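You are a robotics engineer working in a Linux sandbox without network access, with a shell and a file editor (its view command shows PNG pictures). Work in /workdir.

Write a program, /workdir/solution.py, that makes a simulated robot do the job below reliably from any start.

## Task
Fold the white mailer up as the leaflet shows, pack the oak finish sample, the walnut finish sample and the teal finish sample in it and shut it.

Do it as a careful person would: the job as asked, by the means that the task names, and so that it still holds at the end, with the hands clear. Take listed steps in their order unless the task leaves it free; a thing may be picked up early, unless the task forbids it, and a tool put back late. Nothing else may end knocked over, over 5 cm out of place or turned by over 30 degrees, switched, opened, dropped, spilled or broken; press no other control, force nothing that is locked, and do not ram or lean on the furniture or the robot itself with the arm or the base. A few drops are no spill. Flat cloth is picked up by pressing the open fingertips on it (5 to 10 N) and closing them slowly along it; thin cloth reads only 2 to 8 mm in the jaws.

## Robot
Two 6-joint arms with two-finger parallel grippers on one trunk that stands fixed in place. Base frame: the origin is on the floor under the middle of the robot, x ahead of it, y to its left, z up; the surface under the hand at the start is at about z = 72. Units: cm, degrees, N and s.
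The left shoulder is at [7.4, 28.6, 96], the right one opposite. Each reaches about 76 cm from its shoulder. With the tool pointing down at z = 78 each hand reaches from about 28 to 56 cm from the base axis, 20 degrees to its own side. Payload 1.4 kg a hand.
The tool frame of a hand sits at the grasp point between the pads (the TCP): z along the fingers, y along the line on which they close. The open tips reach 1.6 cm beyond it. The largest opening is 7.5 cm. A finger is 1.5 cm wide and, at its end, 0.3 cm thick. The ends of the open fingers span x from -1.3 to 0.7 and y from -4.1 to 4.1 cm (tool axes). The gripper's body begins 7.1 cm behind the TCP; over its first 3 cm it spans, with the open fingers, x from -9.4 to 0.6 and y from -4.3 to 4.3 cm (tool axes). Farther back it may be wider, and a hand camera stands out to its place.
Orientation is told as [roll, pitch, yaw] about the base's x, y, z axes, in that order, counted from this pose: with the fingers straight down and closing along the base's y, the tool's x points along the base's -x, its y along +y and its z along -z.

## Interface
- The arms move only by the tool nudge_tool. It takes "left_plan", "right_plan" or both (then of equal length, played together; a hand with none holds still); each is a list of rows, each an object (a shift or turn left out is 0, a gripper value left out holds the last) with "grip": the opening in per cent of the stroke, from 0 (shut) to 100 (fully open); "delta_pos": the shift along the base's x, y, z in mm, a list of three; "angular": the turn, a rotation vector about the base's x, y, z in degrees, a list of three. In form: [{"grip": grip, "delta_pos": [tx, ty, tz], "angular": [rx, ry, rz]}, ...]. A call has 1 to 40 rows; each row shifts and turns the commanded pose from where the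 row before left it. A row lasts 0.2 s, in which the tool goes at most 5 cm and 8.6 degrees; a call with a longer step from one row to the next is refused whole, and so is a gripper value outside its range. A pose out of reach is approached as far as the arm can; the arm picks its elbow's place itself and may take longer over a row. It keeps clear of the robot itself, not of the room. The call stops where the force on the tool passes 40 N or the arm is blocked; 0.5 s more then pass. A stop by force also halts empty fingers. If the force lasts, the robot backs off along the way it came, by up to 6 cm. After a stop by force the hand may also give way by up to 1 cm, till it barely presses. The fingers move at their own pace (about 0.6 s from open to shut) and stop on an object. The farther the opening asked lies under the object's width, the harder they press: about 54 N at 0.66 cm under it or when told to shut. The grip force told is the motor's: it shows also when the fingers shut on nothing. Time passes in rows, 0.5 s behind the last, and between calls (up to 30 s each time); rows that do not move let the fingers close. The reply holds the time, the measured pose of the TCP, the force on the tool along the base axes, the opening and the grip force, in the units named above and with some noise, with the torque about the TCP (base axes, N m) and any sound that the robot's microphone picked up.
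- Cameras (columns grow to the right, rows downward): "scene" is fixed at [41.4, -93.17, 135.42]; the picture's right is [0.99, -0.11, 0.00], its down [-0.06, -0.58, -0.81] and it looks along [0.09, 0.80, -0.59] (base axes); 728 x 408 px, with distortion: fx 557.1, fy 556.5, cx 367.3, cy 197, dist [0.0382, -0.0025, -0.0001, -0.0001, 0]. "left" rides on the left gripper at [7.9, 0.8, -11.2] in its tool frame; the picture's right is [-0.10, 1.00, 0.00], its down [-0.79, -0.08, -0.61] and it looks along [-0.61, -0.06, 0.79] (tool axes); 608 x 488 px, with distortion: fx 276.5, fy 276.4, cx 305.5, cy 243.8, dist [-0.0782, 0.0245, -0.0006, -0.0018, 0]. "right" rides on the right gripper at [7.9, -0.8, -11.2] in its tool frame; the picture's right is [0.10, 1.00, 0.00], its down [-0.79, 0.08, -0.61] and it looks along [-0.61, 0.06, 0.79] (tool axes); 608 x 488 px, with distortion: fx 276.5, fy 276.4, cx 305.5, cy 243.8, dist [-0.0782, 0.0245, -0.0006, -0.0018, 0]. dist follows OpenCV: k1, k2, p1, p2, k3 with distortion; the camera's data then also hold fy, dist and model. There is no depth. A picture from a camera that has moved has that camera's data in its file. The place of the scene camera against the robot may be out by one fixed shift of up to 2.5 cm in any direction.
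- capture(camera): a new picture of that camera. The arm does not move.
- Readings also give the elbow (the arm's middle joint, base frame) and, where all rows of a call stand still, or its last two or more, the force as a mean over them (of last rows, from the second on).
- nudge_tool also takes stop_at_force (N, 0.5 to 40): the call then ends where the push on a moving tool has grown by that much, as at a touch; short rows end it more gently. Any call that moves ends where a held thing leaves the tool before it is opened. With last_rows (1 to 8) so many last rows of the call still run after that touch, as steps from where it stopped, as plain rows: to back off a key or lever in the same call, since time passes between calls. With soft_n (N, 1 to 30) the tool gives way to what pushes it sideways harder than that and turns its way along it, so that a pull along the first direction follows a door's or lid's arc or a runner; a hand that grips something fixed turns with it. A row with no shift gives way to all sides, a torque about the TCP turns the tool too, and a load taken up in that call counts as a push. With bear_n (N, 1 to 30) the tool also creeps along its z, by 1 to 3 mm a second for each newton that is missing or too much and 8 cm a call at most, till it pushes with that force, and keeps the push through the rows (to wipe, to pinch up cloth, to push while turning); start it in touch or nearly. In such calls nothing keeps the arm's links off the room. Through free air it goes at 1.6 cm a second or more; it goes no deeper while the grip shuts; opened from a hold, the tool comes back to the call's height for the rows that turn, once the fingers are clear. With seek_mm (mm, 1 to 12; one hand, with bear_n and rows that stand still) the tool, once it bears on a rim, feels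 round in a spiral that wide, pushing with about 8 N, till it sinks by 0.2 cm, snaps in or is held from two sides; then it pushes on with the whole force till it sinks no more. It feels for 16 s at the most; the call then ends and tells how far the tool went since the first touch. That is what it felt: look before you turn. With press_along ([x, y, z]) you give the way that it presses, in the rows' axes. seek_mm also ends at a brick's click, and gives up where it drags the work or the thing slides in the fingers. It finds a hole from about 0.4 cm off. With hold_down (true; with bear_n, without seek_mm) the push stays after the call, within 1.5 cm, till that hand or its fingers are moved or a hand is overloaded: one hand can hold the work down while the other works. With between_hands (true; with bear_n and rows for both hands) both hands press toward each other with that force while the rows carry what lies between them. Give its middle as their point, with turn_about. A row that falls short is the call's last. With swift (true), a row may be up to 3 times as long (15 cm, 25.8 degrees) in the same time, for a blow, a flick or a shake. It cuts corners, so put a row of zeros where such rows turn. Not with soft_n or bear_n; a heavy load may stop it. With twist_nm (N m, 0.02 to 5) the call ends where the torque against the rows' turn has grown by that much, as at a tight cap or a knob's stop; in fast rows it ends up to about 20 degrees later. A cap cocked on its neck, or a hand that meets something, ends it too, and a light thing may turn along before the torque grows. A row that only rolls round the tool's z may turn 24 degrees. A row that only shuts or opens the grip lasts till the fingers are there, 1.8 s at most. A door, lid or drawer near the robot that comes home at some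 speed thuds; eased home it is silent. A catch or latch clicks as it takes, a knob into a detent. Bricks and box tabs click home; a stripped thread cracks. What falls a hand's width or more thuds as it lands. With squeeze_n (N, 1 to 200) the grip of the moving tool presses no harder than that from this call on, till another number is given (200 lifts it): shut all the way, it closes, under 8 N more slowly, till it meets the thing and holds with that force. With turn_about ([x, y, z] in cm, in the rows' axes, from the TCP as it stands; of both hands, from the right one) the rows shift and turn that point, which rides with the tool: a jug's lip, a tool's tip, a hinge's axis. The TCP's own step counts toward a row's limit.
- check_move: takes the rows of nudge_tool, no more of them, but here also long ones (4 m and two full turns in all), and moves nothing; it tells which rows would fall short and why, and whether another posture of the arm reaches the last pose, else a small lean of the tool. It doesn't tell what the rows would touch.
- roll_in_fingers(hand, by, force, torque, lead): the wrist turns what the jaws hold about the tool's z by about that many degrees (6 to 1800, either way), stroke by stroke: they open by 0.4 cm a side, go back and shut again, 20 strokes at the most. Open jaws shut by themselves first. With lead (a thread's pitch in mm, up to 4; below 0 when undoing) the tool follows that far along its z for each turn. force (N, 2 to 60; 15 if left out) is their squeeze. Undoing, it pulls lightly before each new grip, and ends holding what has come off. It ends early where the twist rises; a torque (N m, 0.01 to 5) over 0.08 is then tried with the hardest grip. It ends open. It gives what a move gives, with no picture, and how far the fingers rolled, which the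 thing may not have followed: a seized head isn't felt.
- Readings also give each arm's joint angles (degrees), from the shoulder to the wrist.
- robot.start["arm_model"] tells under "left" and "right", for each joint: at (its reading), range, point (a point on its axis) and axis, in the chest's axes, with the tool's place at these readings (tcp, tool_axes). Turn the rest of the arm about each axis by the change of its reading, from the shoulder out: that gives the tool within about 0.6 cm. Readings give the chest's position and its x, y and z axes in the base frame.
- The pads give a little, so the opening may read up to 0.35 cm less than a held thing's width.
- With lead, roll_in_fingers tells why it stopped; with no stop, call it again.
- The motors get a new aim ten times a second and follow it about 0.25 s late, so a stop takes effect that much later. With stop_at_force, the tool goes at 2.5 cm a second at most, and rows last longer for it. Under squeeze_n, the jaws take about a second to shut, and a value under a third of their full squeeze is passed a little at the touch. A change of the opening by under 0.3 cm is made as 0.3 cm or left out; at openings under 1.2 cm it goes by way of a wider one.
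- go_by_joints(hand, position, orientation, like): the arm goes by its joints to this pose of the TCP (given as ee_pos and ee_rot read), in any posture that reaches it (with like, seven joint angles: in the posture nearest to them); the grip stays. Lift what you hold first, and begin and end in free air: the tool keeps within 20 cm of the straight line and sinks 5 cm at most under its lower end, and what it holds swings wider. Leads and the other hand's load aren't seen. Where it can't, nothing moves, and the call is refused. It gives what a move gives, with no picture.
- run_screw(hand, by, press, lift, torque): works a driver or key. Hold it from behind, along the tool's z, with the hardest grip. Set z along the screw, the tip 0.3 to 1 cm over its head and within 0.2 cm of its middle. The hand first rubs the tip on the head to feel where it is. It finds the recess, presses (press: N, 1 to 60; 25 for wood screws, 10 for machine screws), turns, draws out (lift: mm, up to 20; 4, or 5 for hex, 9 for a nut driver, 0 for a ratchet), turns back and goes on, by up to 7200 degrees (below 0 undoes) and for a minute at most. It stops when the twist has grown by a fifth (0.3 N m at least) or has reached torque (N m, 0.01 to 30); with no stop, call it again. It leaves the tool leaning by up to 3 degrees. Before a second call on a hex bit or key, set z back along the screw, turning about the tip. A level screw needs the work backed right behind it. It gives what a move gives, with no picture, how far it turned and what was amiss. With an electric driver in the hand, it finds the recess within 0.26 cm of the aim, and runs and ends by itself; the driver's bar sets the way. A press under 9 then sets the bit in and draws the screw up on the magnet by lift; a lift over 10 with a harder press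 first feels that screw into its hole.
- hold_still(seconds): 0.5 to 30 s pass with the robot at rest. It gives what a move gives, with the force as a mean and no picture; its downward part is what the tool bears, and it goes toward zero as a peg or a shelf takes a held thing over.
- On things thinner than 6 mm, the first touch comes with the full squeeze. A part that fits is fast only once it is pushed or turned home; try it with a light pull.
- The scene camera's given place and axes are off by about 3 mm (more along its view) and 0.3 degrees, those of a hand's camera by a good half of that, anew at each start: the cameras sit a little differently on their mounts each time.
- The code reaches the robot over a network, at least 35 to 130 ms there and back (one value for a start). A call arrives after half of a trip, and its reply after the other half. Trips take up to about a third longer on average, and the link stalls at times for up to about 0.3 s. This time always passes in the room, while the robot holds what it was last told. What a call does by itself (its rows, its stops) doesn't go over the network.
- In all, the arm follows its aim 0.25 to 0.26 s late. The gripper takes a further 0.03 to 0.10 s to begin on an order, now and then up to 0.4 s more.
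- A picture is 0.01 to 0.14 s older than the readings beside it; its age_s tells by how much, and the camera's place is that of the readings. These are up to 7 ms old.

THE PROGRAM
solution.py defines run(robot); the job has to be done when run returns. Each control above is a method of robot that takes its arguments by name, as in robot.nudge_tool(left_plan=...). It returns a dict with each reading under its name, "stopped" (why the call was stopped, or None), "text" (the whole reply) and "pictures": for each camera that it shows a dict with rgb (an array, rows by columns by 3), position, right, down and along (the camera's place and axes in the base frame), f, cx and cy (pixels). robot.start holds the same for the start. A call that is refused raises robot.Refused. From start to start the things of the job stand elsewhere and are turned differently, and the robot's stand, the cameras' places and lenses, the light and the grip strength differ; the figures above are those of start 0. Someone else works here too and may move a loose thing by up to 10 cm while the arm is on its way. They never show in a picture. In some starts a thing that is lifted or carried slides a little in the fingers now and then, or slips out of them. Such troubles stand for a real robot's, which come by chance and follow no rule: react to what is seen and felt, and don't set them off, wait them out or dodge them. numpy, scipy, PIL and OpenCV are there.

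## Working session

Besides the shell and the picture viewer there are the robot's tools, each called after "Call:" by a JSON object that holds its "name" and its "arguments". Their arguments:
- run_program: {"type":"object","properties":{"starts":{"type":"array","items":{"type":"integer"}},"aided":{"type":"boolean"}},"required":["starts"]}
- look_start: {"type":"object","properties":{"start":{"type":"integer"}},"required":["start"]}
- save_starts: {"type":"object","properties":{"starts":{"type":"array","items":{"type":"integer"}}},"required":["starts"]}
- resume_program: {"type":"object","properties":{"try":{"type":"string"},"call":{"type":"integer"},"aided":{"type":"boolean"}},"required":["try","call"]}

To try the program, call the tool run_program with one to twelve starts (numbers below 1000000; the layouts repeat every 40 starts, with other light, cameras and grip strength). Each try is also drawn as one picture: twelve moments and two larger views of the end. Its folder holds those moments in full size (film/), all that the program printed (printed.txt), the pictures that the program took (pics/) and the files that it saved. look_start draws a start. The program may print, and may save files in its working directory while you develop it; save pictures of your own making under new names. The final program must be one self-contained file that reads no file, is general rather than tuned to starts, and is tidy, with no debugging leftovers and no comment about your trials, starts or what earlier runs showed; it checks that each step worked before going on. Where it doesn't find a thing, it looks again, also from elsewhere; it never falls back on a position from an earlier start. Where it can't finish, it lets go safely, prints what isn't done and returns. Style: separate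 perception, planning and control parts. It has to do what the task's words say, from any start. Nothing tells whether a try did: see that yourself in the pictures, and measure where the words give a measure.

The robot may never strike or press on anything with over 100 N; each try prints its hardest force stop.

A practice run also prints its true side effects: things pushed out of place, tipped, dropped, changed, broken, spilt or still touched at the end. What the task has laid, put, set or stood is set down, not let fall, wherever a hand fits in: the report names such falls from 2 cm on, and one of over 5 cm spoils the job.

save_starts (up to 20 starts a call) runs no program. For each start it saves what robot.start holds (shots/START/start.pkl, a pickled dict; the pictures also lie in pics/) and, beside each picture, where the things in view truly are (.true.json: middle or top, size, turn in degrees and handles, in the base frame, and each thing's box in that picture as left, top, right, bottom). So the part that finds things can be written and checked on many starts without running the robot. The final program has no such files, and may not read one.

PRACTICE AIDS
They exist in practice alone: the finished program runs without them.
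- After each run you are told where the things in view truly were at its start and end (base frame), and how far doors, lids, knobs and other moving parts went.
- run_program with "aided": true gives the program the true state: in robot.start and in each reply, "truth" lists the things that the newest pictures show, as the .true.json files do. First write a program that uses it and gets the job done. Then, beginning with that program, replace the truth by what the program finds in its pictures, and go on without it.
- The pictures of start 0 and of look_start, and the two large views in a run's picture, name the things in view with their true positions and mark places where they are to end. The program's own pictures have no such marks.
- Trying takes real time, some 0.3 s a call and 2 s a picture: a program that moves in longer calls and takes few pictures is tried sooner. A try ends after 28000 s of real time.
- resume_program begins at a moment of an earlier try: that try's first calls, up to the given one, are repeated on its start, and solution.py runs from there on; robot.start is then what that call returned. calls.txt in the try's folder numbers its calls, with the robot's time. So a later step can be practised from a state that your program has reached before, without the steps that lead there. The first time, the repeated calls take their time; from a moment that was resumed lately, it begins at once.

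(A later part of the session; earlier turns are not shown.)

```bash
cd /workdir && sed -n 330,569p src/f_job.py; cat dev.py; cat lg.sh
```

```text
                hands.move({s: palm(s, 0).pressing(-max(force, 16) * Z)}, step=0.7, turn=3, wait=2)
                hands.move({s: palm(s, 0).pressing(-4 * Z)}, step=1, turn=3, wait=1)
                self.folded({f"{NAME[s]} wall top": 86, f"{NAME[s]} inner wall": 94, "front wall": 90, "back wall": 90})
                return
        raise Trouble(f"the {NAME[s]} wall does not click home")

    def lock_right_wall(self):
        """The wall's top only goes down while the front and the back wall both stand square.
        A light pinch keeps the front wall so, which frees the left hand for the back wall."""
        hands = self.hands
        self.roll_side_wall(RIGHT)
        hands.move({LEFT: hands.aimed(LEFT).moved(about(front_wall_arc(5).centre, rot(Y, 4)))}, step=1, turn=3, wait=1)
        hands.move({RIGHT: palm(RIGHT, 0).pressing(-6 * Z)}, step=0.7, turn=3, wait=5, squeeze_n=8)
        if "click" not in hands.heard:
            self.let_go(LEFT)
            attitude = leaning(56, 84, -90)

            def behind(x, y=7.3):
                return tip_at(vec(x, y, 8.5), attitude)

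            hands.move({LEFT: [tip_at(vec(-5, 14, 13), tilted(-50, 0, 35)), behind(2, 20), behind(9, 18), behind(9)]})
            hands.move({LEFT: [behind(7.2), behind(6.4).pressing(-3.5 * X)]}, step=0.8, wait=2)
            try:
                self.press_home(RIGHT)
            finally:
                hands.move({LEFT: [behind(9), behind(9, 18), behind(1, 21).shifted(4 * Z)]}, step=2.5)
        self.see(LEFT, [overview(LEFT)], loose={"back wall": 3, "front wall": 3, "lid": 2, "left wing": 3})

    def hold_right_wall(self):
        """The right hand takes the mailer by the locked wall to where both arms reach it well."""
        hands = self.hands
        grip = hands.stance(RIGHT).opened(0)
        hands.move({RIGHT: grip}, step=1, turn=3, wait=3, squeeze_n=30)
        self.holder = RIGHT
        points = np.vstack([footprint(self.tracker.angles), block((-6, 6), [-12], [0])])
        site = best_site(vec(42, 7), lambda xy: room(points, [(*xy, 0)], self.samples.values()))
        self.carry(RIGHT, grip, np.r_[site, 0])
        hands.move({RIGHT: grip.pressing(-12 * Z)}, step=0.8, turn=3, wait=1)
        self.folded({}, 1, 3)
        self.see(LEFT, [overview(LEFT)], loose={"lid": 2, "left wing": 3})

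    def lock_left_wall(self):
        hands = self.hands
        poke = tip_at(vec(2.5, 13, 12.3), leaning(42, 125, -90))
        hands.move({LEFT: [poke.shifted((-3, 3, 2)), poke]})
        hands.move({LEFT: poke.shifted(3.2 * X).pressing(1.5 * X)}, step=1.5, wait=1)
        hands.move({LEFT: [poke, poke.shifted((-2, 6, 0))]}, step=2)
        self.roll_side_wall(LEFT)
        self.press_home(LEFT)
        self.let_go(LEFT)
        self.see(LEFT, [overview(LEFT)], loose={"lid": 2, "left wing": 3})

    # ---- lid flaps

    def fold_wing(self, s):
        hands = self.hands

        def push(a, force=0, behind=0.5):
            arc = Arc(vec(ramp(a, (0, 25, 70, 110), (5.65, 5.0, 5.1, 5.9)), s * 8.75, 12.4), s * Y, -X)
            point = arc.point(a, ramp(a, (0, 30, 110, 140), (3.8, 4.6, 4.6, 4.2)), behind)
            attitude = level_hand(s, ramp(a, (0, 45, 90, 165), (15, 35, 30, 60)))
            return tip_at(point, attitude).pressing(force * arc.normal(a))

        start = push(0, behind=2.4)
        hands.move({s: [start.shifted((-6, s * 7.5, 1)), start.shifted((0, s * 4.5, 0)), start]})
        hands.move({s: [push(a, 2.3) for a in (*range(0, 151, 15), 160)]}, step=1)
        hands.dwell(8)
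        hands.move({s: [push(a, behind=1) for a in (150, 125, 100, 75)] + [push(70).shifted((-2, s * 5, 2))]}, step=2.5)
        self.folded({f"{NAME[s]} wing": 88})
        self.see(s, [overview(s)], loose={"lid": 3, f"{NAME[s]} wing": 10})
        self.require(f"{NAME[s]} wing", 78)

    def hold_left_wall(self):
        hands = self.hands
        grip = tip_at(vec(-1.7, 9.4, 5.2), tilted(0, -54, 0))
        hands.move({LEFT: [grip.shifted(shift).opened(3.5) for shift in ((-4, 4, 9), (-1.5, 0, 5), (0, 0, 0))]}, step=2.5)
        hands.move({LEFT: grip}, wait=4, squeeze_n=30)
        hands.move({LEFT: grip.pressing(-10 * Z)}, step=1, turn=3, wait=1)
        self.holder = LEFT
        self.folded({})
        self.see(RIGHT, [overview(RIGHT)], loose={"lid": 2})

    def fold_tuck(self):
        """The jaws turn the tuck flap square; the upper finger then pushes it on, as it springs back."""
        hands, arc = self.hands, Arc(vec(5.65, -3.5, 17.65), Z, -X)

        def fork(a):
            c, s = cos_sin(ramp(a, (0, 50), (56, 42)))
            z = s * Y - c * arc.along(a)
            x = -c * Y - s * arc.along(a)
            return np.c_[x, np.cross(z, x), z]

        def grip(a, opening=0):
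            return tip_at(arc.point(a, 3.9), fork(a), opening)

        def push(a, opening=2.4):
            return tip_at(arc.point(a, 4.1, 0.15) + 0.6 * X, fork(78), opening, Z)

        hands.move({RIGHT: [tip_at(vec(0, -18, 22), fork(10), 4), grip(0, 4).drawn_back(7), grip(0, 4)]}, step=2.5)
        hands.move({RIGHT: grip(0)}, wait=4, squeeze_n=20)
        hands.move({RIGHT: [grip(a) for a in range(10, 81, 10)]}, turn=5, wait=2)
        hands.move({RIGHT: [push(82, 0.8).pressing(3 * arc.normal(82)), push(84).pressing(5 * arc.normal(84))]},
                   step=0.6, wait=1, squeeze_n=200)
        angle, force = 82, 5.5
        for _ in range(12):
            goal = min(angle + 15, 160)
            hands.move({RIGHT: push(goal).pressing(force * arc.normal((angle + goal) / 2))}, step=0.8, wait=1)
            finger = apply(hands.tool(RIGHT), apply(inverse(push(goal).pose), push(goal).point))
            reached, radius = arc.polar(finger - 0.6 * X)
            if reached >= 152 or force >= 11 and reached < angle + 2:
                break
            angle, force = reached, np.clip(force + 2 * np.radians(goal - reached) * radius, 0, 11)
        hands.dwell(8)
        hands.move({RIGHT: [push(a) for a in (130, 105, 85)] + [push(85).drawn_back(6)]}, step=1.5)
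        self.folded({"tuck": 82})
        self.see(RIGHT, [[tip_at(vec(-5, -14, 18), tilted(20, -15, -35), 4), overview(RIGHT)]], loose={"lid": 3, "tuck": 10})
        self.require("tuck", 68)

    # ---- samples

    def pack(self, name):
        hands = self.hands
        for height in (BOARD, 0, BOARD, 0):
            if self.pick(name, height):
                break
        else:
            raise Trouble(f"the {name} sample could not be picked up")
        level = CARD + len(self.packed) * SAMPLE[2]
        down = tip_at(vec(0.6, -1, level + 0.55), tilted(0, -35, 0))
        over = down.shifted((8.9 - level) * Z - 0.8 * X)
        beside = tip_at(vec(-2, -17, 9.5), tilted(30, -27, -12))
        hands.move({RIGHT: [beside, over, down.shifted(1.2 * Z)]})
        if hands.opening(RIGHT) < 4:
            raise Trouble(f"the {name} sample slipped out of the fingers")
        hands.move({RIGHT: down.pressing(-2 * Z)}, step=0.7, wait=1)
        hands.move({RIGHT: down.opened(6.8)}, wait=3)
        hands.move({RIGHT: [over.opened(6.8), beside.opened(7.5)]})
        self.packed.append(name)
        self.folded({}, 0.2, 1)

    def pick(self, name, height):
        """Takes a sample that lies `height` over the table by its long sides."""
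        hands = self.hands
        for _ in range(3):
            x, y, heading = self.samples[name]
            heading = wrap(heading - 65, 180) + 65
            site = on_table((x, y, heading)) @ pose(p=height * Z)
            grip = tip_at(vec(0, 0, 0.55), tilted(0, -35, 0), 7.4)
            hands.move({RIGHT: tip_at(vec(-2.5, 0, 9), tilted(0, -25, 0), 7.5)}, wait=1, frame=site)
            hands.settle(RIGHT)
            plane = pose(p=(x, y, TABLE + height + SAMPLE[2]))
            place = self.eyes.samples(RIGHT, plane, 16).get(name)
            if place is None:
                self.find_samples([name])
                continue
            self.samples[name] = place + (x, y, 0)
            if np.linalg.norm(place[:2]) < 2.5:
                break
        x, y, heading = self.samples[name]
        site = on_table((x, y, wrap(heading - 65, 180) + 65)) @ pose(p=height * Z)
        hands.move({RIGHT: grip.shifted(3 * Z)}, frame=site)
        hands.move({RIGHT: grip}, step=1.5, wait=1, frame=site)
        hands.move({RIGHT: grip.opened(0)}, wait=4, frame=site, squeeze_n=30)
        hands.move({RIGHT: grip.opened(0).shifted(3 * Z)}, step=1.5, wait=1, frame=site)
        if abs(hands.opening(RIGHT) - SAMPLE[1]) < 0.6:
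            return True
        hands.move({RIGHT: grip.shifted(6 * Z)}, frame=site, squeeze_n=200)
        return False

    def ready_to_pack(self):
        self.let_go(RIGHT)
        self.hands.move({RIGHT: tip_at(vec(-2, -18, 12), tilted(30, -25, -10), 7.5)})
        self.folded({})
        self.see(LEFT, [overview(LEFT).shifted((2, 9, 0))], loose={"lid": 2})

    # ---- shutting

    def shut_lid(self):
        """The left hand draws the lid down by its fold while the right guides the tuck flap in."""
        hands, arc = self.hands, Arc(vec(5.65, 0, 6.65), Z, -X)
        flat, slant = level_hand(LEFT, 35, 52), leaning(55, -116, -95)
        lower = -np.sign(flat[2, 1])

        def lid(a, push=2, bear=0):
            hook = spot_at(vec(0.65, 0.8 * lower, -0.6), arc.point(a, 11.15) + Y, flat)
            top = spot_at(vec(0.3, 0.25 * lower, 1.6), arc.point(a, 9.2, 0.15), flat)
            shift = ramp(a, (46, 58), (0, 1)) * (top.pose - hook.pose)[:3, 3]
            return hook.shifted(shift).pressing(push * arc.normal(a) - bear * arc.along(a))

        def tuck(a, fold, force, radius=4.4, behind=0.15):
            flap = Arc(arc.point(a, 11) - 1.5 * Y, arc.along(a), arc.normal(a))
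            return tip_at(flap.point(fold, radius, behind), slant).pressing(force * flap.normal(fold))

        def front(x, z):
            return tip_at(vec(x, -1.5, z), slant)

        hands.move({RIGHT: [tip_at(vec(-6, -12, 16), leaning(45, -120, 150)), tip_at(vec(-7, -10, 12), leaning(55, -116, -150)),
                            tip_at(vec(-8, -8, 9), slant)]}, squeeze_n=200)
        self.let_go(LEFT)
        hands.move({LEFT: [tip_at(vec(-3, 14, 15), level_hand(LEFT, 45, 50)), lid(0, 0).shifted((-4, 6, 5)),
                           lid(0, 0).shifted(2.5 * Z)], RIGHT: [front(-8, 7), front(-7.5, 4), front(-6.2, 3.7)]})
        hands.move({LEFT: lid(0, 0, 2)}, step=1, wait=1)
        hands.move({LEFT: [lid(a, 2, ramp(a, (15, 45), (2, 0.5))) for a in range(5, 46, 5)]}, step=1)
        hands.move({RIGHT: [front(-8.5, 5), front(-9, 10.5)], LEFT: [lid(45, 1.5), lid(47, 1.5)]}, step=1.5)
        hands.move({RIGHT: [tuck(47, 80, 0, behind=2.2), tuck(47, 80, 1), tuck(47, 92, 3.5)]}, step=1, wait=1)
        hands.move({RIGHT: [tuck(47, 104, 5), tuck(47, 118, 6)]}, step=1, wait=1)
        for a, fold in ((53, 118), (59, 114), (65, 108)):
            hands.move({LEFT: lid(a, 3), RIGHT: tuck(a, fold, 5, ramp(a, (47, 65), (4.4, 3.7)))}, step=1, wait=1)
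        hands.move({RIGHT: [tuck(65, 100, 0, 3.4, 1), front(-9, 10), front(-11, 11).shifted(-4 * Y)]}, step=1.5)
        hands.move({LEFT: [lid(a) for a in (72, 78, 84, 90)]}, step=1, wait=1)
        for force in (6, 12):
            hands.move({LEFT: lid(90, force)}, step=0.7, wait=2)
        hands.dwell(3)
        hands.move({LEFT: [lid(90, 0), lid(90, 0).shifted((0, 3, 9))]}, step=1.5)
        hands.move({RIGHT: [tip_at(vec(-8, -12, 16), leaning(45, -116, -150)), overview(RIGHT)], LEFT: overview(LEFT)}, wait=1)
        self.folded({"lid": 90, "tuck": 90}, 0.6, 3)
        self.see(LEFT, loose={"lid": 5})
        self.require("lid", 85)

    def steps(self):
        return [("find the mailer and the samples", self.survey),
                ("turn the blank", self.turn_blank),
                ("stand the back wall up", self.stand_back_wall),
                ("fold the front wall", self.fold_front_wall),
                ("fold the back wall", self.fold_back_wall),
                ("turn the mailer", self.hold_front_wall),
                ("fold the right ears", lambda: self.fold_ears(RIGHT)),
                ("lock the right wall", self.lock_right_wall),
                ("move the mailer", self.hold_right_wall),
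                ("fold the left ears", lambda: self.fold_ears(LEFT)),
                ("lock the left wall", self.lock_left_wall),
                ("fold the left wing", lambda: self.fold_wing(LEFT)),
                ("free the right hand", self.ready_to_pack),
                *[(f"pack the {name} sample", lambda name=name: self.pack(name)) for name in SAMPLES],
                ("hold the mailer", self.hold_left_wall),
                ("fold the right wing", lambda: self.fold_wing(RIGHT)),
                ("fold the tuck flap", self.fold_tuck),
                ("shut the lid", self.shut_lid)]




# ================= development harness (not part of the final program)
import base64, inspect, pickle, time, traceback, zlib
np.set_printoptions(precision=1, suppress=True, linewidth=200)
_final_run = run


class Spy:
    def __init__(s, robot):
        s._r = robot; s.start = robot.start; s.Refused = robot.Refused; s.calls = 0; s.now = {}; s.T = {}; s.t = robot.start.get('t', 0)
        s.note(robot.start); s.shown = {}
    def note(s, r):
        s.t = r.get('t', s.t); s.now = {t['name']: t for t in r.get('truth', [])}; s.T.update(s.now)
    def __getattr__(s, k):
        def f(**kw):
            r = getattr(s._r, k)(**kw); s.calls += 1; s.note(r); s.last = r; return r
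        return f
    def angles(s):
        o = {}
        for n, t in s.now.items():
            if 'now' in t: o[n.replace('white mailer ', '').replace('lid wing', 'wing').replace('tuck flap', 'tuck')] = t['now']
        return o
    def changes(s):
        o = []
        for n, a in sorted(s.angles().items()):
            if abs(a - s.shown.get(n, 0)) >= 1.5: s.shown[n] = a; o.append('%s=%.0f' % (short(n), a))
        return ' '.join(o)
    def place(s):
        m = s.now.get('white mailer')
        if not m: return None
        a = m['yaw']; v = [wrap(np.degrees(np.arctan2(t['axis'][1], t['axis'][0])) - a, 90) for t in s.now.values() if 'axis' in t and abs(t['axis'][2]) < .03]
        v = [x for x in v if abs(x) < .7]
        return np.r_[m['centre'][:2], wrap(a + 90 + (np.mean(v) if v else 0))]


def short(n): return n if ' ' not in n else ''.join(w[0] for w in n.split())
def log(*a): print(' '.join(' '.join(str(x) for x in a).split()).replace('[ ', '[').replace(' ]', ']'), file=open('log.txt', 'a'))
def caller():
    for f in inspect.stack(0)[2:]:
        if isinstance(f.frame.f_locals.get('self'), Job) or f.function.startswith('x_'): return '%s:%d' % (f.function[:12], f.lineno)
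def planar(T): return np.r_[T[:2, 3], np.degrees(np.arctan2(T[1, 0], T[0, 0]))]


def run(robot):
    spy = Spy(robot); job = Job(spy); H, E = job.hands, job.eyes; D = dict(G=None, pics=[], ck=[]); first = 0; t0 = time.process_time()
    def true_place():
        p = spy.place()
        return None if p is None or D['G'] is None else planar(D['G'] @ on_table(p))
    def box_error(always=False):
        p = true_place()
        if p is None: return ''
        e = planar(inverse(H.frame) @ on_table(p)); t = spy.now['white mailer']['tilt']; d = e - D.get('e', 0 * e)
        if not always and np.hypot(d[0], d[1]) < .25 and abs(d[2]) < 1: return ' tilt%d' % t if t > 1 else ''
        D['e'] = e
        return 'B%s' % e + (' tilt%d' % t if t > 1 else '')
    move = H.move
    def logged_move(paths, *a, **kw):
        try: move(paths, *a, **kw)
        finally:
            o = []
            for s in paths:
                e = H.frame[:3, :3].T @ (H.tip(s, WORLD) - apply(H.target[s].pose, TIP))
                o.append('%s%s%s%s' % (NAME[s][0].upper(), H.tip(s), 'e%s' % e if np.linalg.norm(e) > .55 else '', ' o%.1f' % H.opening(s) if H.opening(s) > .05 else ''))
            x = {l for l in H.heard.split('\n') if any(k in l for k in ('heard', 'short by', 'stopped', 'left the')) and not l.startswith(('stops so', 'stopped: None'))}
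            D['ck'].append(pickle.loads(pickle.dumps(dict(state(), step=None))))
            log('%.0f#%d' % (spy.t, spy.calls), caller(), *o, spy.changes(), box_error(), *[l[:150] for l in x])
    H.move = logged_move
    picture = E.picture
    def logged_picture(s):
        tr = job.tracker; o = picture(s); p = spy.last['pictures'].get(NAME[s])
        if p: D['pics'].append(dict(s=s, pic=dict(p, rgb=None), png=cv2.imencode('.png', np.asarray(p['rgb']))[1], joints=o[1], state=tr.state.copy(), cov=tr.covariance.copy(), angles=dict(tr.angles), truth=dict(spy.now), true_place=true_place(),
                               true_angles=dict(spy.shown, **spy.angles()), tools={h: (H.tool(h, WORLD), H.opening(h)) for h in NAME}, where=caller(), t=spy.t))
        return o
    E.picture = logged_picture
    look = E.look
    def logged_look(s, loose=None, *a, **kw):
        if FAKE: return True
        fit = look(s, loose, *a, **kw); tr = job.tracker; A = spy.angles(); D['pics'][-1].update(loose=loose, args=(a, kw))
        log('  LOOK', len(D['pics']) - 1, NAME[s], 'share %.2f score %d' % (fit.share(), fit.score) if fit else 'FAILED', tr.place, box_error(True),
            *['%s %.0f/%s' % (short(n), tr.angles[n], '%.0f' % A[n] if n in A else '?') for n in dict.fromkeys([*(loose or ()), *[n for n in A if abs(A[n] - tr.angles[n]) > 8]])])
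        if CHEAT and true_place() is not None:
            tr.angles.update(A); e = true_place() - tr.place
            if np.hypot(e[0], e[1]) > .6 or abs(wrap(e[2])) > 2.5: log('  CHEAT'); tr.state[:3] += np.r_[e[:2], wrap(e[2])]
            return fit or True
        return fit
    E.look = logged_look
    samples = E.samples
    def logged_samples(s, plane, span):
        o = samples(s, plane, span); D['pics'][-1].update(plane=plane, span=span); log('  SAMPLES', len(D['pics']) - 1, *['%s%s' % (k[0], v) for k, v in o.items()]); return o
    if not FAKE: E.samples = logged_samples
    def state(): return dict(tr={k: v for k, v in job.tracker.__dict__.items() if k not in ('arms', 'expect')}, hands={k: v for k, v in H.__dict__.items() if k in ('command', 'grip', 'unsure')}, target={s: tuple(t) for s, t in H.target.items()},
                             job={k: v for k, v in job.__dict__.items() if k not in ('tracker', 'hands', 'eyes', 'steps')}, G=D['G'], calls=spy.calls, shown=spy.shown, reply={k: v for k, v in H.reply.items() if k not in ('pictures', 'truth', 'arm_model')}, model=MODEL or {k: robot.start[k] for k in ('arm_model', 'chest position')})
    if RESUME:
        st = RESUME; job.tracker.__dict__.update(st['tr'] | dict(arms=job.tracker.arms)); H.__dict__.update(st['hands']); H.target = {s: Target(*t) for s, t in st['target'].items()}
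        job.__dict__.update(st['job']); D['G'] = st['G']; spy.calls = st['calls']; spy.shown = st['shown']; first = st['step'] or 0; H.reply = st['reply']
    steps = job.steps(); count = [0]
    def wrapped(i, text, step):
        def f():
            if i == 1 and D['G'] is None and spy.place() is not None: D['G'] = H.frame @ inverse(on_table(spy.place()))
            if not any(c['step'] == i for c in D['ck']): D['ck'].append(pickle.loads(pickle.dumps(dict(state(), step=i))))
            log('==', i, text, 'call', spy.calls)
            if i >= LAST: raise KeyboardInterrupt
            try: step()
            except Trouble as e: log('!! TROUBLE', e); raise
        return f
    job.steps = lambda: [(text, wrapped(i, text, step)) for i, (text, step) in enumerate(steps)][first:]
    real = Job; globals()['Job'] = type('J', (), dict(__new__=lambda c, r: job)); globals()['caller'].__globals__['Job0'] = real
    try:
        if FAKE: robot.attach(job, globals())
        if EXPERIMENT: EXPERIMENT(job, spy)
        else: _final_run(robot)
    except KeyboardInterrupt: pass
    except Trouble as e: log('!! TROUBLE', e)
    except Exception: log(traceback.format_exc()); print(traceback.format_exc()[-500:])
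    finally:
        log('END t %.0f cpu %.0f' % (spy.t, time.process_time() - t0), *['%s=%.0f' % (short(n), a) for n, a in spy.shown.items()])
        pickle.dump(D['pics'], open('pics.pkl', 'wb')); pickle.dump(D['ck'], open('ck.pkl', 'wb'))


def caller():
    f = inspect.currentframe().f_back.f_back
    while f:
        if type(f.f_locals.get('self')).__name__ == 'Job' and f.f_code.co_name not in ('see', '<lambda>') or f.f_code.co_name.startswith('x_'): return '%s:%d' % (f.f_code.co_name[:9], f.f_lineno)
        f = f.f_back


FAKE = False; CHEAT = False; RESUME = None; MODEL = None; LAST = 99; EXPERIMENT = None
#!/bin/bash
# lg.sh RUN_START [from step] [to step]
d=$(ls -d /workdir/runs/$(printf %03d ${1%%_*})_start${1##*_} ); awk -v a=${2:-0} -v b=${3:-99} '/^== /{s=$2} s>=a&&s<=b' $d/log.txt | cut -c1-${W:-230}
```

```bash
cd /workdir && cat src/a_geometry.py src/b_models.py
```

```text
"""Fold the white mailer, pack the three finish samples in it and shut it.

Parts: geometry, models (mailer, arm), perception, control, plan.
Units: cm, degrees, N. The mailer's frame lies on the table under the middle of its
base, with x toward the lid, y to the left and z up.
"""
from collections import namedtuple

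import cv2
import numpy as np
from scipy.spatial.transform import Rotation

X, Y, Z = np.eye(3)
TABLE = 72.0
LEFT, RIGHT = 1, -1
NAME = {LEFT: "left", RIGHT: "right"}


class Trouble(Exception):
    """A step did not work out."""


# ---------------------------------------------------------------- geometry

def vec(*values):
    return np.array(values, float)


def unit(v):
    return np.asarray(v, float) / np.linalg.norm(v)


def cos_sin(angle):
    return np.cos(np.radians(angle)), np.sin(np.radians(angle))


def rot(axis, angle):
    """Rotation matrix about a unit axis."""
    c, s = cos_sin(angle)
    x, y, z = axis
    k = np.array([[0, -z, y], [z, 0, -x], [-y, x, 0]])
    return np.eye(3) + s * k + (1 - c) * k @ k


def turned(vector):
    """Rotation matrix of a rotation vector."""
    angle = np.linalg.norm(vector)
    return rot(vector / angle, angle) if angle > 1e-9 else np.eye(3)


def turn_vector(R):
    return Rotation.from_matrix(R).as_rotvec(degrees=True)


def pose(R=np.eye(3), p=(0, 0, 0)):
    T = np.eye(4)
    T[:3, :3], T[:3, 3] = R, p
    return T


def about(point, R):
    return pose(R, point - R @ point)


def inverse(T):
    return pose(T[:3, :3].T, -T[:3, :3].T @ T[:3, 3])


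def apply(T, points):
    return np.asarray(points, float) @ T[:3, :3].T + T[:3, 3]


def small_move(v):
    """Pose of three shifts and a rotation vector."""
    return pose(turned(v[3:6]), v[:3])


def on_table(place):
    """Pose of (x, y, heading) on the table."""
    return pose(rot(Z, place[2]), (place[0], place[1], TABLE))


def wrap(angle, period=360):
    return (angle + period / 2) % period - period / 2


# ---------------------------------------------------------------- models of the mailer and the samples

CARD = 0.3


class Panel:
    """A convex piece of the blank. Its crease lies `reach` from the middle of the base,
    square to `out`, the way in which the panel points while the blank is flat."""

    def __init__(self, parent, out, reach, outline):
        self.parent, self.out, self.reach = parent, np.asarray(out, float), reach
        self.outline = corners = np.array(outline, float)
        sides = np.roll(corners, -1, 0) - corners
        lengths = np.linalg.norm(sides, axis=1)
        normals = np.c_[sides[:, 1], -sides[:, 0], np.zeros(len(sides))] / lengths[:, None]
        normals *= np.sign(((corners - corners.mean(0)) * normals[:, :2]).sum(1))[:, None]
        self.normals = np.vstack([Z, -Z, normals])
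        self.offsets = np.r_[CARD, 0, (normals[:, :2] * corners).sum(1)]
        self.white = np.arange(len(self.normals)) < 2
        self.rim = np.array([[*(corner + side * t / length), z, *(side / length), 0]
                             for corner, side, length in zip(corners, sides, lengths)
                             for t in np.arange(0.3 + (length - 0.6) % 0.7 / 2, length - 0.29, 0.7)
                             for z in (0, CARD)])
        self.axis = np.cross(self.out, Z)

    def mark_crease(self, out, reach):
        """Creases are white like the faces; cut edges are brown."""
        self.white |= (self.normals @ out > 0.999) & (abs(self.offsets - reach) < 0.01)


def make_panels():
    def rect(x0, x1, y0, y1):
        return [(x0, y0), (x1, y0), (x1, y1), (x0, y1)]

    tuck = [(23.12, 8.35), (26.9, 8.35), (28.15, 7.8), (28.75, 7.0), (28.97, 6.1)]
    ear = [(11.87, 9.49), (11.7, 12.3), (10.28, 14.8), (6.4, 14.8), (5.95, 14.5), (5.9, 9.49)]
    inner = [(-5.33, 17.0), (5.33, 17.0), (5.08, 23.36), (-5.08, 23.36)]
    wing = [(22.48, 8.75), (20.45, 14.37), (17.05, 14.37), (15.33, 13.27), (14.0, 12.1),
            (12.82, 10.55), (12.42, 8.75)]
    panels = {"base": Panel(None, X, 0, rect(-5.65, 5.65, -9.83, 9.83)),
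              "front wall": Panel("base", -X, 5.65, rect(-12.13, -5.65, -9.49, 9.49)),
              "back wall": Panel("base", X, 5.65, rect(5.65, 12.12, -9.49, 9.49)),
              "lid": Panel("back wall", X, 12.12, rect(12.12, 23.12, -8.75, 8.75)),
              "tuck": Panel("lid", X, 23.12, tuck + [(x, -y) for x, y in tuck[::-1]])}
    for s, side in NAME.items():
        for name, parent, reach, outline in (
                ("front ear", "front wall", 9.49, [(-x, y) for x, y in ear]),
                ("back ear", "back wall", 9.49, ear),
                ("outer wall", "base", 9.83, rect(-5.79, 5.79, 9.83, 16.33)),
                ("wall top", f"{side} outer wall", 16.33, rect(-5.35, 5.35, 16.33, 17.0)),
                ("inner wall", f"{side} wall top", 17.0, inner),
                ("wing", "lid", 8.75, wing)):
            panels[f"{side} {name}"] = Panel(parent, s * Y, reach, [(x, s * y) for x, y in outline])
    for panel in panels.values():
        if panel.parent:
            panel.mark_crease(-panel.out, -panel.reach)
            panels[panel.parent].mark_crease(panel.out, panel.reach)
    return panels


PANELS = make_panels()


def panel_poses(angles):
    """Where each panel has gone from the flat blank (crease angles: 0 flat, 90 shut)."""
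    poses = {"base": np.eye(4)}
    for name, panel in PANELS.items():
        if panel.parent:
            crease = panel.out * panel.reach + CARD / 2 * Z
            poses[name] = poses[panel.parent] @ about(crease, rot(panel.axis, angles[name]))
    return poses


SAMPLES = ("oak", "walnut", "teal")
SAMPLE = vec(8.0, 5.2, 1.6)
LABEL, LABEL_OFFSET = vec(5.0, 1.45), 1.17
BOARD = 1.4


# ---------------------------------------------------------------- model of an arm

TIP = vec(0, 0, 1.6)


def block(xs, ys, zs):
    return np.array([(x, y, z) for x in xs for y in ys for z in zs], float)


def hand_shapes(opening):
    """Convex parts of a gripper, in the tool's frame."""
    fingers = [np.vstack([block((front, 0.65), (s * opening / 2, s * (opening / 2 + thick)), [z])
                          for z, front, thick in ((1.6, -0.6, 0.25), (-3.5, -5.2, 1.45), (-6.9, -6.5, 2.35))])
               for s in (1, -1)]
    return fingers + [block((-9.6, 0.6), (-4.6, 4.6), (-6.3, -10)), block((-7.4, -1.3), (-3, 3), (-10, -25))]


class Arm:
    """Kinematics of one arm, as its motors read it and as it truly stands.

    `error` holds what sets the two apart: six joint offsets, the shift and tilt of the
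    arm's foot, and the shift and turn of the hand camera on its mount."""

    JOINTS = [0, 1, 3, 4, 5, 6]
    STIFFNESS = vec(80, 80, 80, 12, 10, 10)         # N m per radian, of the servos
    FLEX = vec(0, 0.03, 0.08, 0.5, 0.3, 0)          # degrees per N m, behind the motors
    MASSES = (1.3, 0.85, 0.46, 0.36, 0.55)          # kg, from the upper arm to the hand
    ERROR = np.r_[np.zeros(10), -0.7, np.zeros(7)]
    SPREAD = vec(0.8, 0.5, 0.5, 2.8, 2.5, 2.5, 1.2, 0.4, 0.3, 0.25, 0.3, 0.05,
                 0.2, 0.2, 0.2, 0.15, 0.15, 0.15)

    def __init__(self, model, chest):
        self.zero = np.array(model["at"])[self.JOINTS]
        self.limits = np.array(model["range"])[self.JOINTS]
        self.points = np.array(model["point"])[self.JOINTS] + chest
        self.axes = [unit(model["axis"][j]) for j in self.JOINTS]
        axes = Rotation.from_matrix(np.array(model["tool_axes"]).T).as_matrix()
        self.tool = pose(axes, np.array(model["tcp"]) + chest)

    def chain(self, joints):
        """Pose of the tool, with a point on each joint's axis and these axes."""
        T, points, axes = np.eye(4), [], []
        for point, axis, angle in zip(self.points, self.axes, joints - self.zero):
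            points.append(apply(T, point))
            axes.append(T[:3, :3] @ axis)
            T = T @ about(point, rot(axis, angle))
        return T @ self.tool, np.array(points), np.array(axes)

    def solve(self, goal, joints):
        for _ in range(30):
            T, points, axes = self.chain(joints)
            miss = np.r_[goal[:3, 3] - T[:3, 3], 0.35 * turn_vector(goal[:3, :3] @ T[:3, :3].T)]
            if np.linalg.norm(miss) < 0.005:
                break
            J = np.vstack([np.cross(axes, T[:3, 3] - points).T, 20 * axes.T])
            step = np.degrees(np.linalg.solve(J.T @ J + 0.5 * np.eye(6), J.T @ miss))
            joints = np.clip(joints + step * min(1, 25 / abs(step).max()), *self.limits.T)
        return joints

    def torques(self, joints, force, point):
        _, points, axes = self.chain(joints)
        return np.cross(axes, point - points) @ force / 100

    def sag(self, joints):
        T, points, axes = self.chain(joints)
        centres = [*(points[1:-1] + points[2:]) / 2, apply(T, (-3, 0, -10))]
        return self.FLEX * sum(-0.0981 * mass * np.cross(axes, centre - points)[:, 2] * (np.arange(6) <= link)
                               for link, (mass, centre) in enumerate(zip(self.MASSES, centres), 1))

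    def foot(self, error):
        middle = pose(p=self.points[0])
        return middle @ small_move(error[6:12]) @ inverse(middle)

    def true_tool(self, joints, error):
        return self.foot(error) @ self.chain(joints + error[:6])[0]

    def aim(self, goal, force, point, joints, error):
        """The pose to command so that the tool truly stands at `goal` and presses with
        `force` at `point`; also the joint readings there. Where the arm would be stretched
        too far, the wrist leans toward the shoulder."""
        inward = unit(np.cross(Z, self.points[0] - point))
        for lean in range(0, 60, 3):
            leant = inverse(self.foot(error)) @ about(point, rot(inward, lean)) @ goal
            true = self.solve(leant, joints + error[:6])
            if abs(self.chain(true)[0] - leant).max() < 0.02 and true[2] - error[2] > 32 and true[3] - error[3] < 82:
                break
        else:
            raise Trouble("a pose is out of reach")
        torques = self.torques(true, force, point)
        joints = true - error[:6] - self.sag(true) + self.FLEX * torques
        return self.chain(joints + np.degrees(torques / self.STIFFNESS))[0], joints
```

Call:
{"name": "resume_program", "arguments": {"try": "075_start21", "call": 209, "aided": true}}

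```text
start 21: the program ran to its end; ended at 435 s after 10 calls; force stops 0; side effects: sample mailer right front ear is still touched; sample mailer right back ear is still touched; sample mailer left side is still touched; sample mailer left inner is still touched; sample mailer left roll is still touched; picture: runs/076_start21/film.png
truly, at the start (base frame, cm): white mailer middle [40.7, 5.3, 72.1], turned -67.0 degrees; oak finish sample middle [36.9, -24.5, 74.2], turned -94.0 degrees; white mailer inside top [41.0, 5.5, 72.3], turned -67.0 degrees; walnut finish sample middle [45.8, -25.0, 74.2], turned -94.0 degrees; teal finish sample middle [54.8, -25.6, 74.2], turned -94.0 degrees; white mailer front wall middle [32.5, 1.8, 72.1], turned to 0.0 degrees (shut 90.0, open 0.0); white mailer left front ear middle [27.9, 12.9, 72.1], turned to -0.0 degrees (shut 90.0, open 0.0); sample board middle [45.8, -25.0, 72.7], turned -94.0 degrees; white mailer right front ear middle [37.3, -9.2, 72.1], turned to -0.0 degrees (shut 90.0, open 0.0); white mailer left outer wall middle [35.5, 17.3, 72.1], turned to -0.0 degrees (shut 90.0, open 0.0); white mailer right inner wall middle [48.6, -13.3, 72.1], turned to 0.0 degrees (shut 90.0, open 0.0); white mailer left wall top middle [34.1, 20.6, 72.1], turned to 0.0 degrees (shut 90.0, open 0.0); white mailer right wall top middle [47.2, -10.0, 72.1], turned to 0.0 degrees (shut 90.0, open 0.0); white mailer right outer wall middle [45.8, -6.7, 72.1], turned to -0.0 degrees (shut 90.0, open 0.0); white mailer left inner wall middle [32.7, 23.9, 72.1], turned to 0.0 degrees (shut 90.0, open 0.0); white mailer back wall middle [48.9, 8.8, 72.1], turned to -0.0 degrees (shut 90.0, open 0.0)
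truly, at the end (base frame, cm): white mailer middle [40.7, 10.9, 72.1], turned -90.0 degrees; white mailer inside top [41.1, 10.9, 72.3], turned -90.0 degrees; walnut finish sample middle [45.8, -25.0, 74.2], turned -94.0 degrees; teal finish sample middle [54.8, -25.6, 74.2], turned -94.0 degrees; white mailer left inner wall middle [40.7, 20.1, 75.7], turned to 110.8 degrees (shut 90.0, open 0.0); white mailer left outer wall middle [40.7, 20.7, 75.4], turned to 90.0 degrees (shut 90.0, open 0.0); white mailer left back ear middle [43.8, 20.4, 75.2], turned to 89.6 degrees (shut 90.0, open 0.0); white mailer right back ear middle [43.7, 1.4, 75.2], turned to 88.9 degrees (shut 90.0, open 0.0); white mailer right front ear middle [37.6, 1.4, 75.2], turned to 88.8 degrees (shut 90.0, open 0.0); white mailer left wall top middle [40.7, 20.4, 78.8], turned to 69.2 degrees (shut 90.0, open 0.0); white mailer right outer wall middle [40.6, -2.2, 72.2], turned to 0.7 degrees (shut 90.0, open 0.0); white mailer left front ear middle [37.7, 20.4, 75.2], turned to 89.6 degrees (shut 90.0, open 0.0); white mailer right wall top middle [40.6, -5.8, 72.2], turned to 0.0 degrees (shut 90.0, open 0.0); white mailer left lid wing middle [46.3, 22.0, 84.2], turned to -1.5 degrees (shut 90.0, open 0.0); white mailer back wall middle [46.3, 10.9, 75.4], turned to 91.3 degrees (shut 90.0, open 0.0); white mailer right inner wall middle [40.6, -9.3, 72.3], turned to -0.0 degrees (shut 90.0, open 0.0)
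truly, parts that move: white mailer front wall turns from 90 (shut) to 0 (open) degrees: 0 at the start, 0 to 92.6 on the way, 91.5 at the end; white mailer left front ear turns from 90 (shut) to 0 (open) degrees: -0 at the start, -1.3 to 147.9 on the way, 89.6 at the end; white mailer right front ear turns from 90 (shut) to 0 (open) degrees: -0 at the start, -0 to 111.7 on the way, 88.8 at the end; white mailer left outer wall turns from 90 (shut) to 0 (open) degrees: -0 at the start, -0 to 90.5 on the way, 90 at the end; white mailer right inner wall turns from 90 (shut) to 0 (open) degrees: 0 at the start, 0 to 0 on the way, -0 at the end; white mailer left wall top turns from 90 (shut) to 0 (open) degrees: 0 at the start, 0 to 71.3 on the way, 69.2 at the end; white mailer right wall top turns from 90 (shut) to 0 (open) degrees: 0 at the start, 0 to 0 on the way, 0 at the end; white mailer right outer wall turns from 90 (shut) to 0 (open) degrees: -0 at the start, -0 to 10.7 on the way, 0.7 at the end
```

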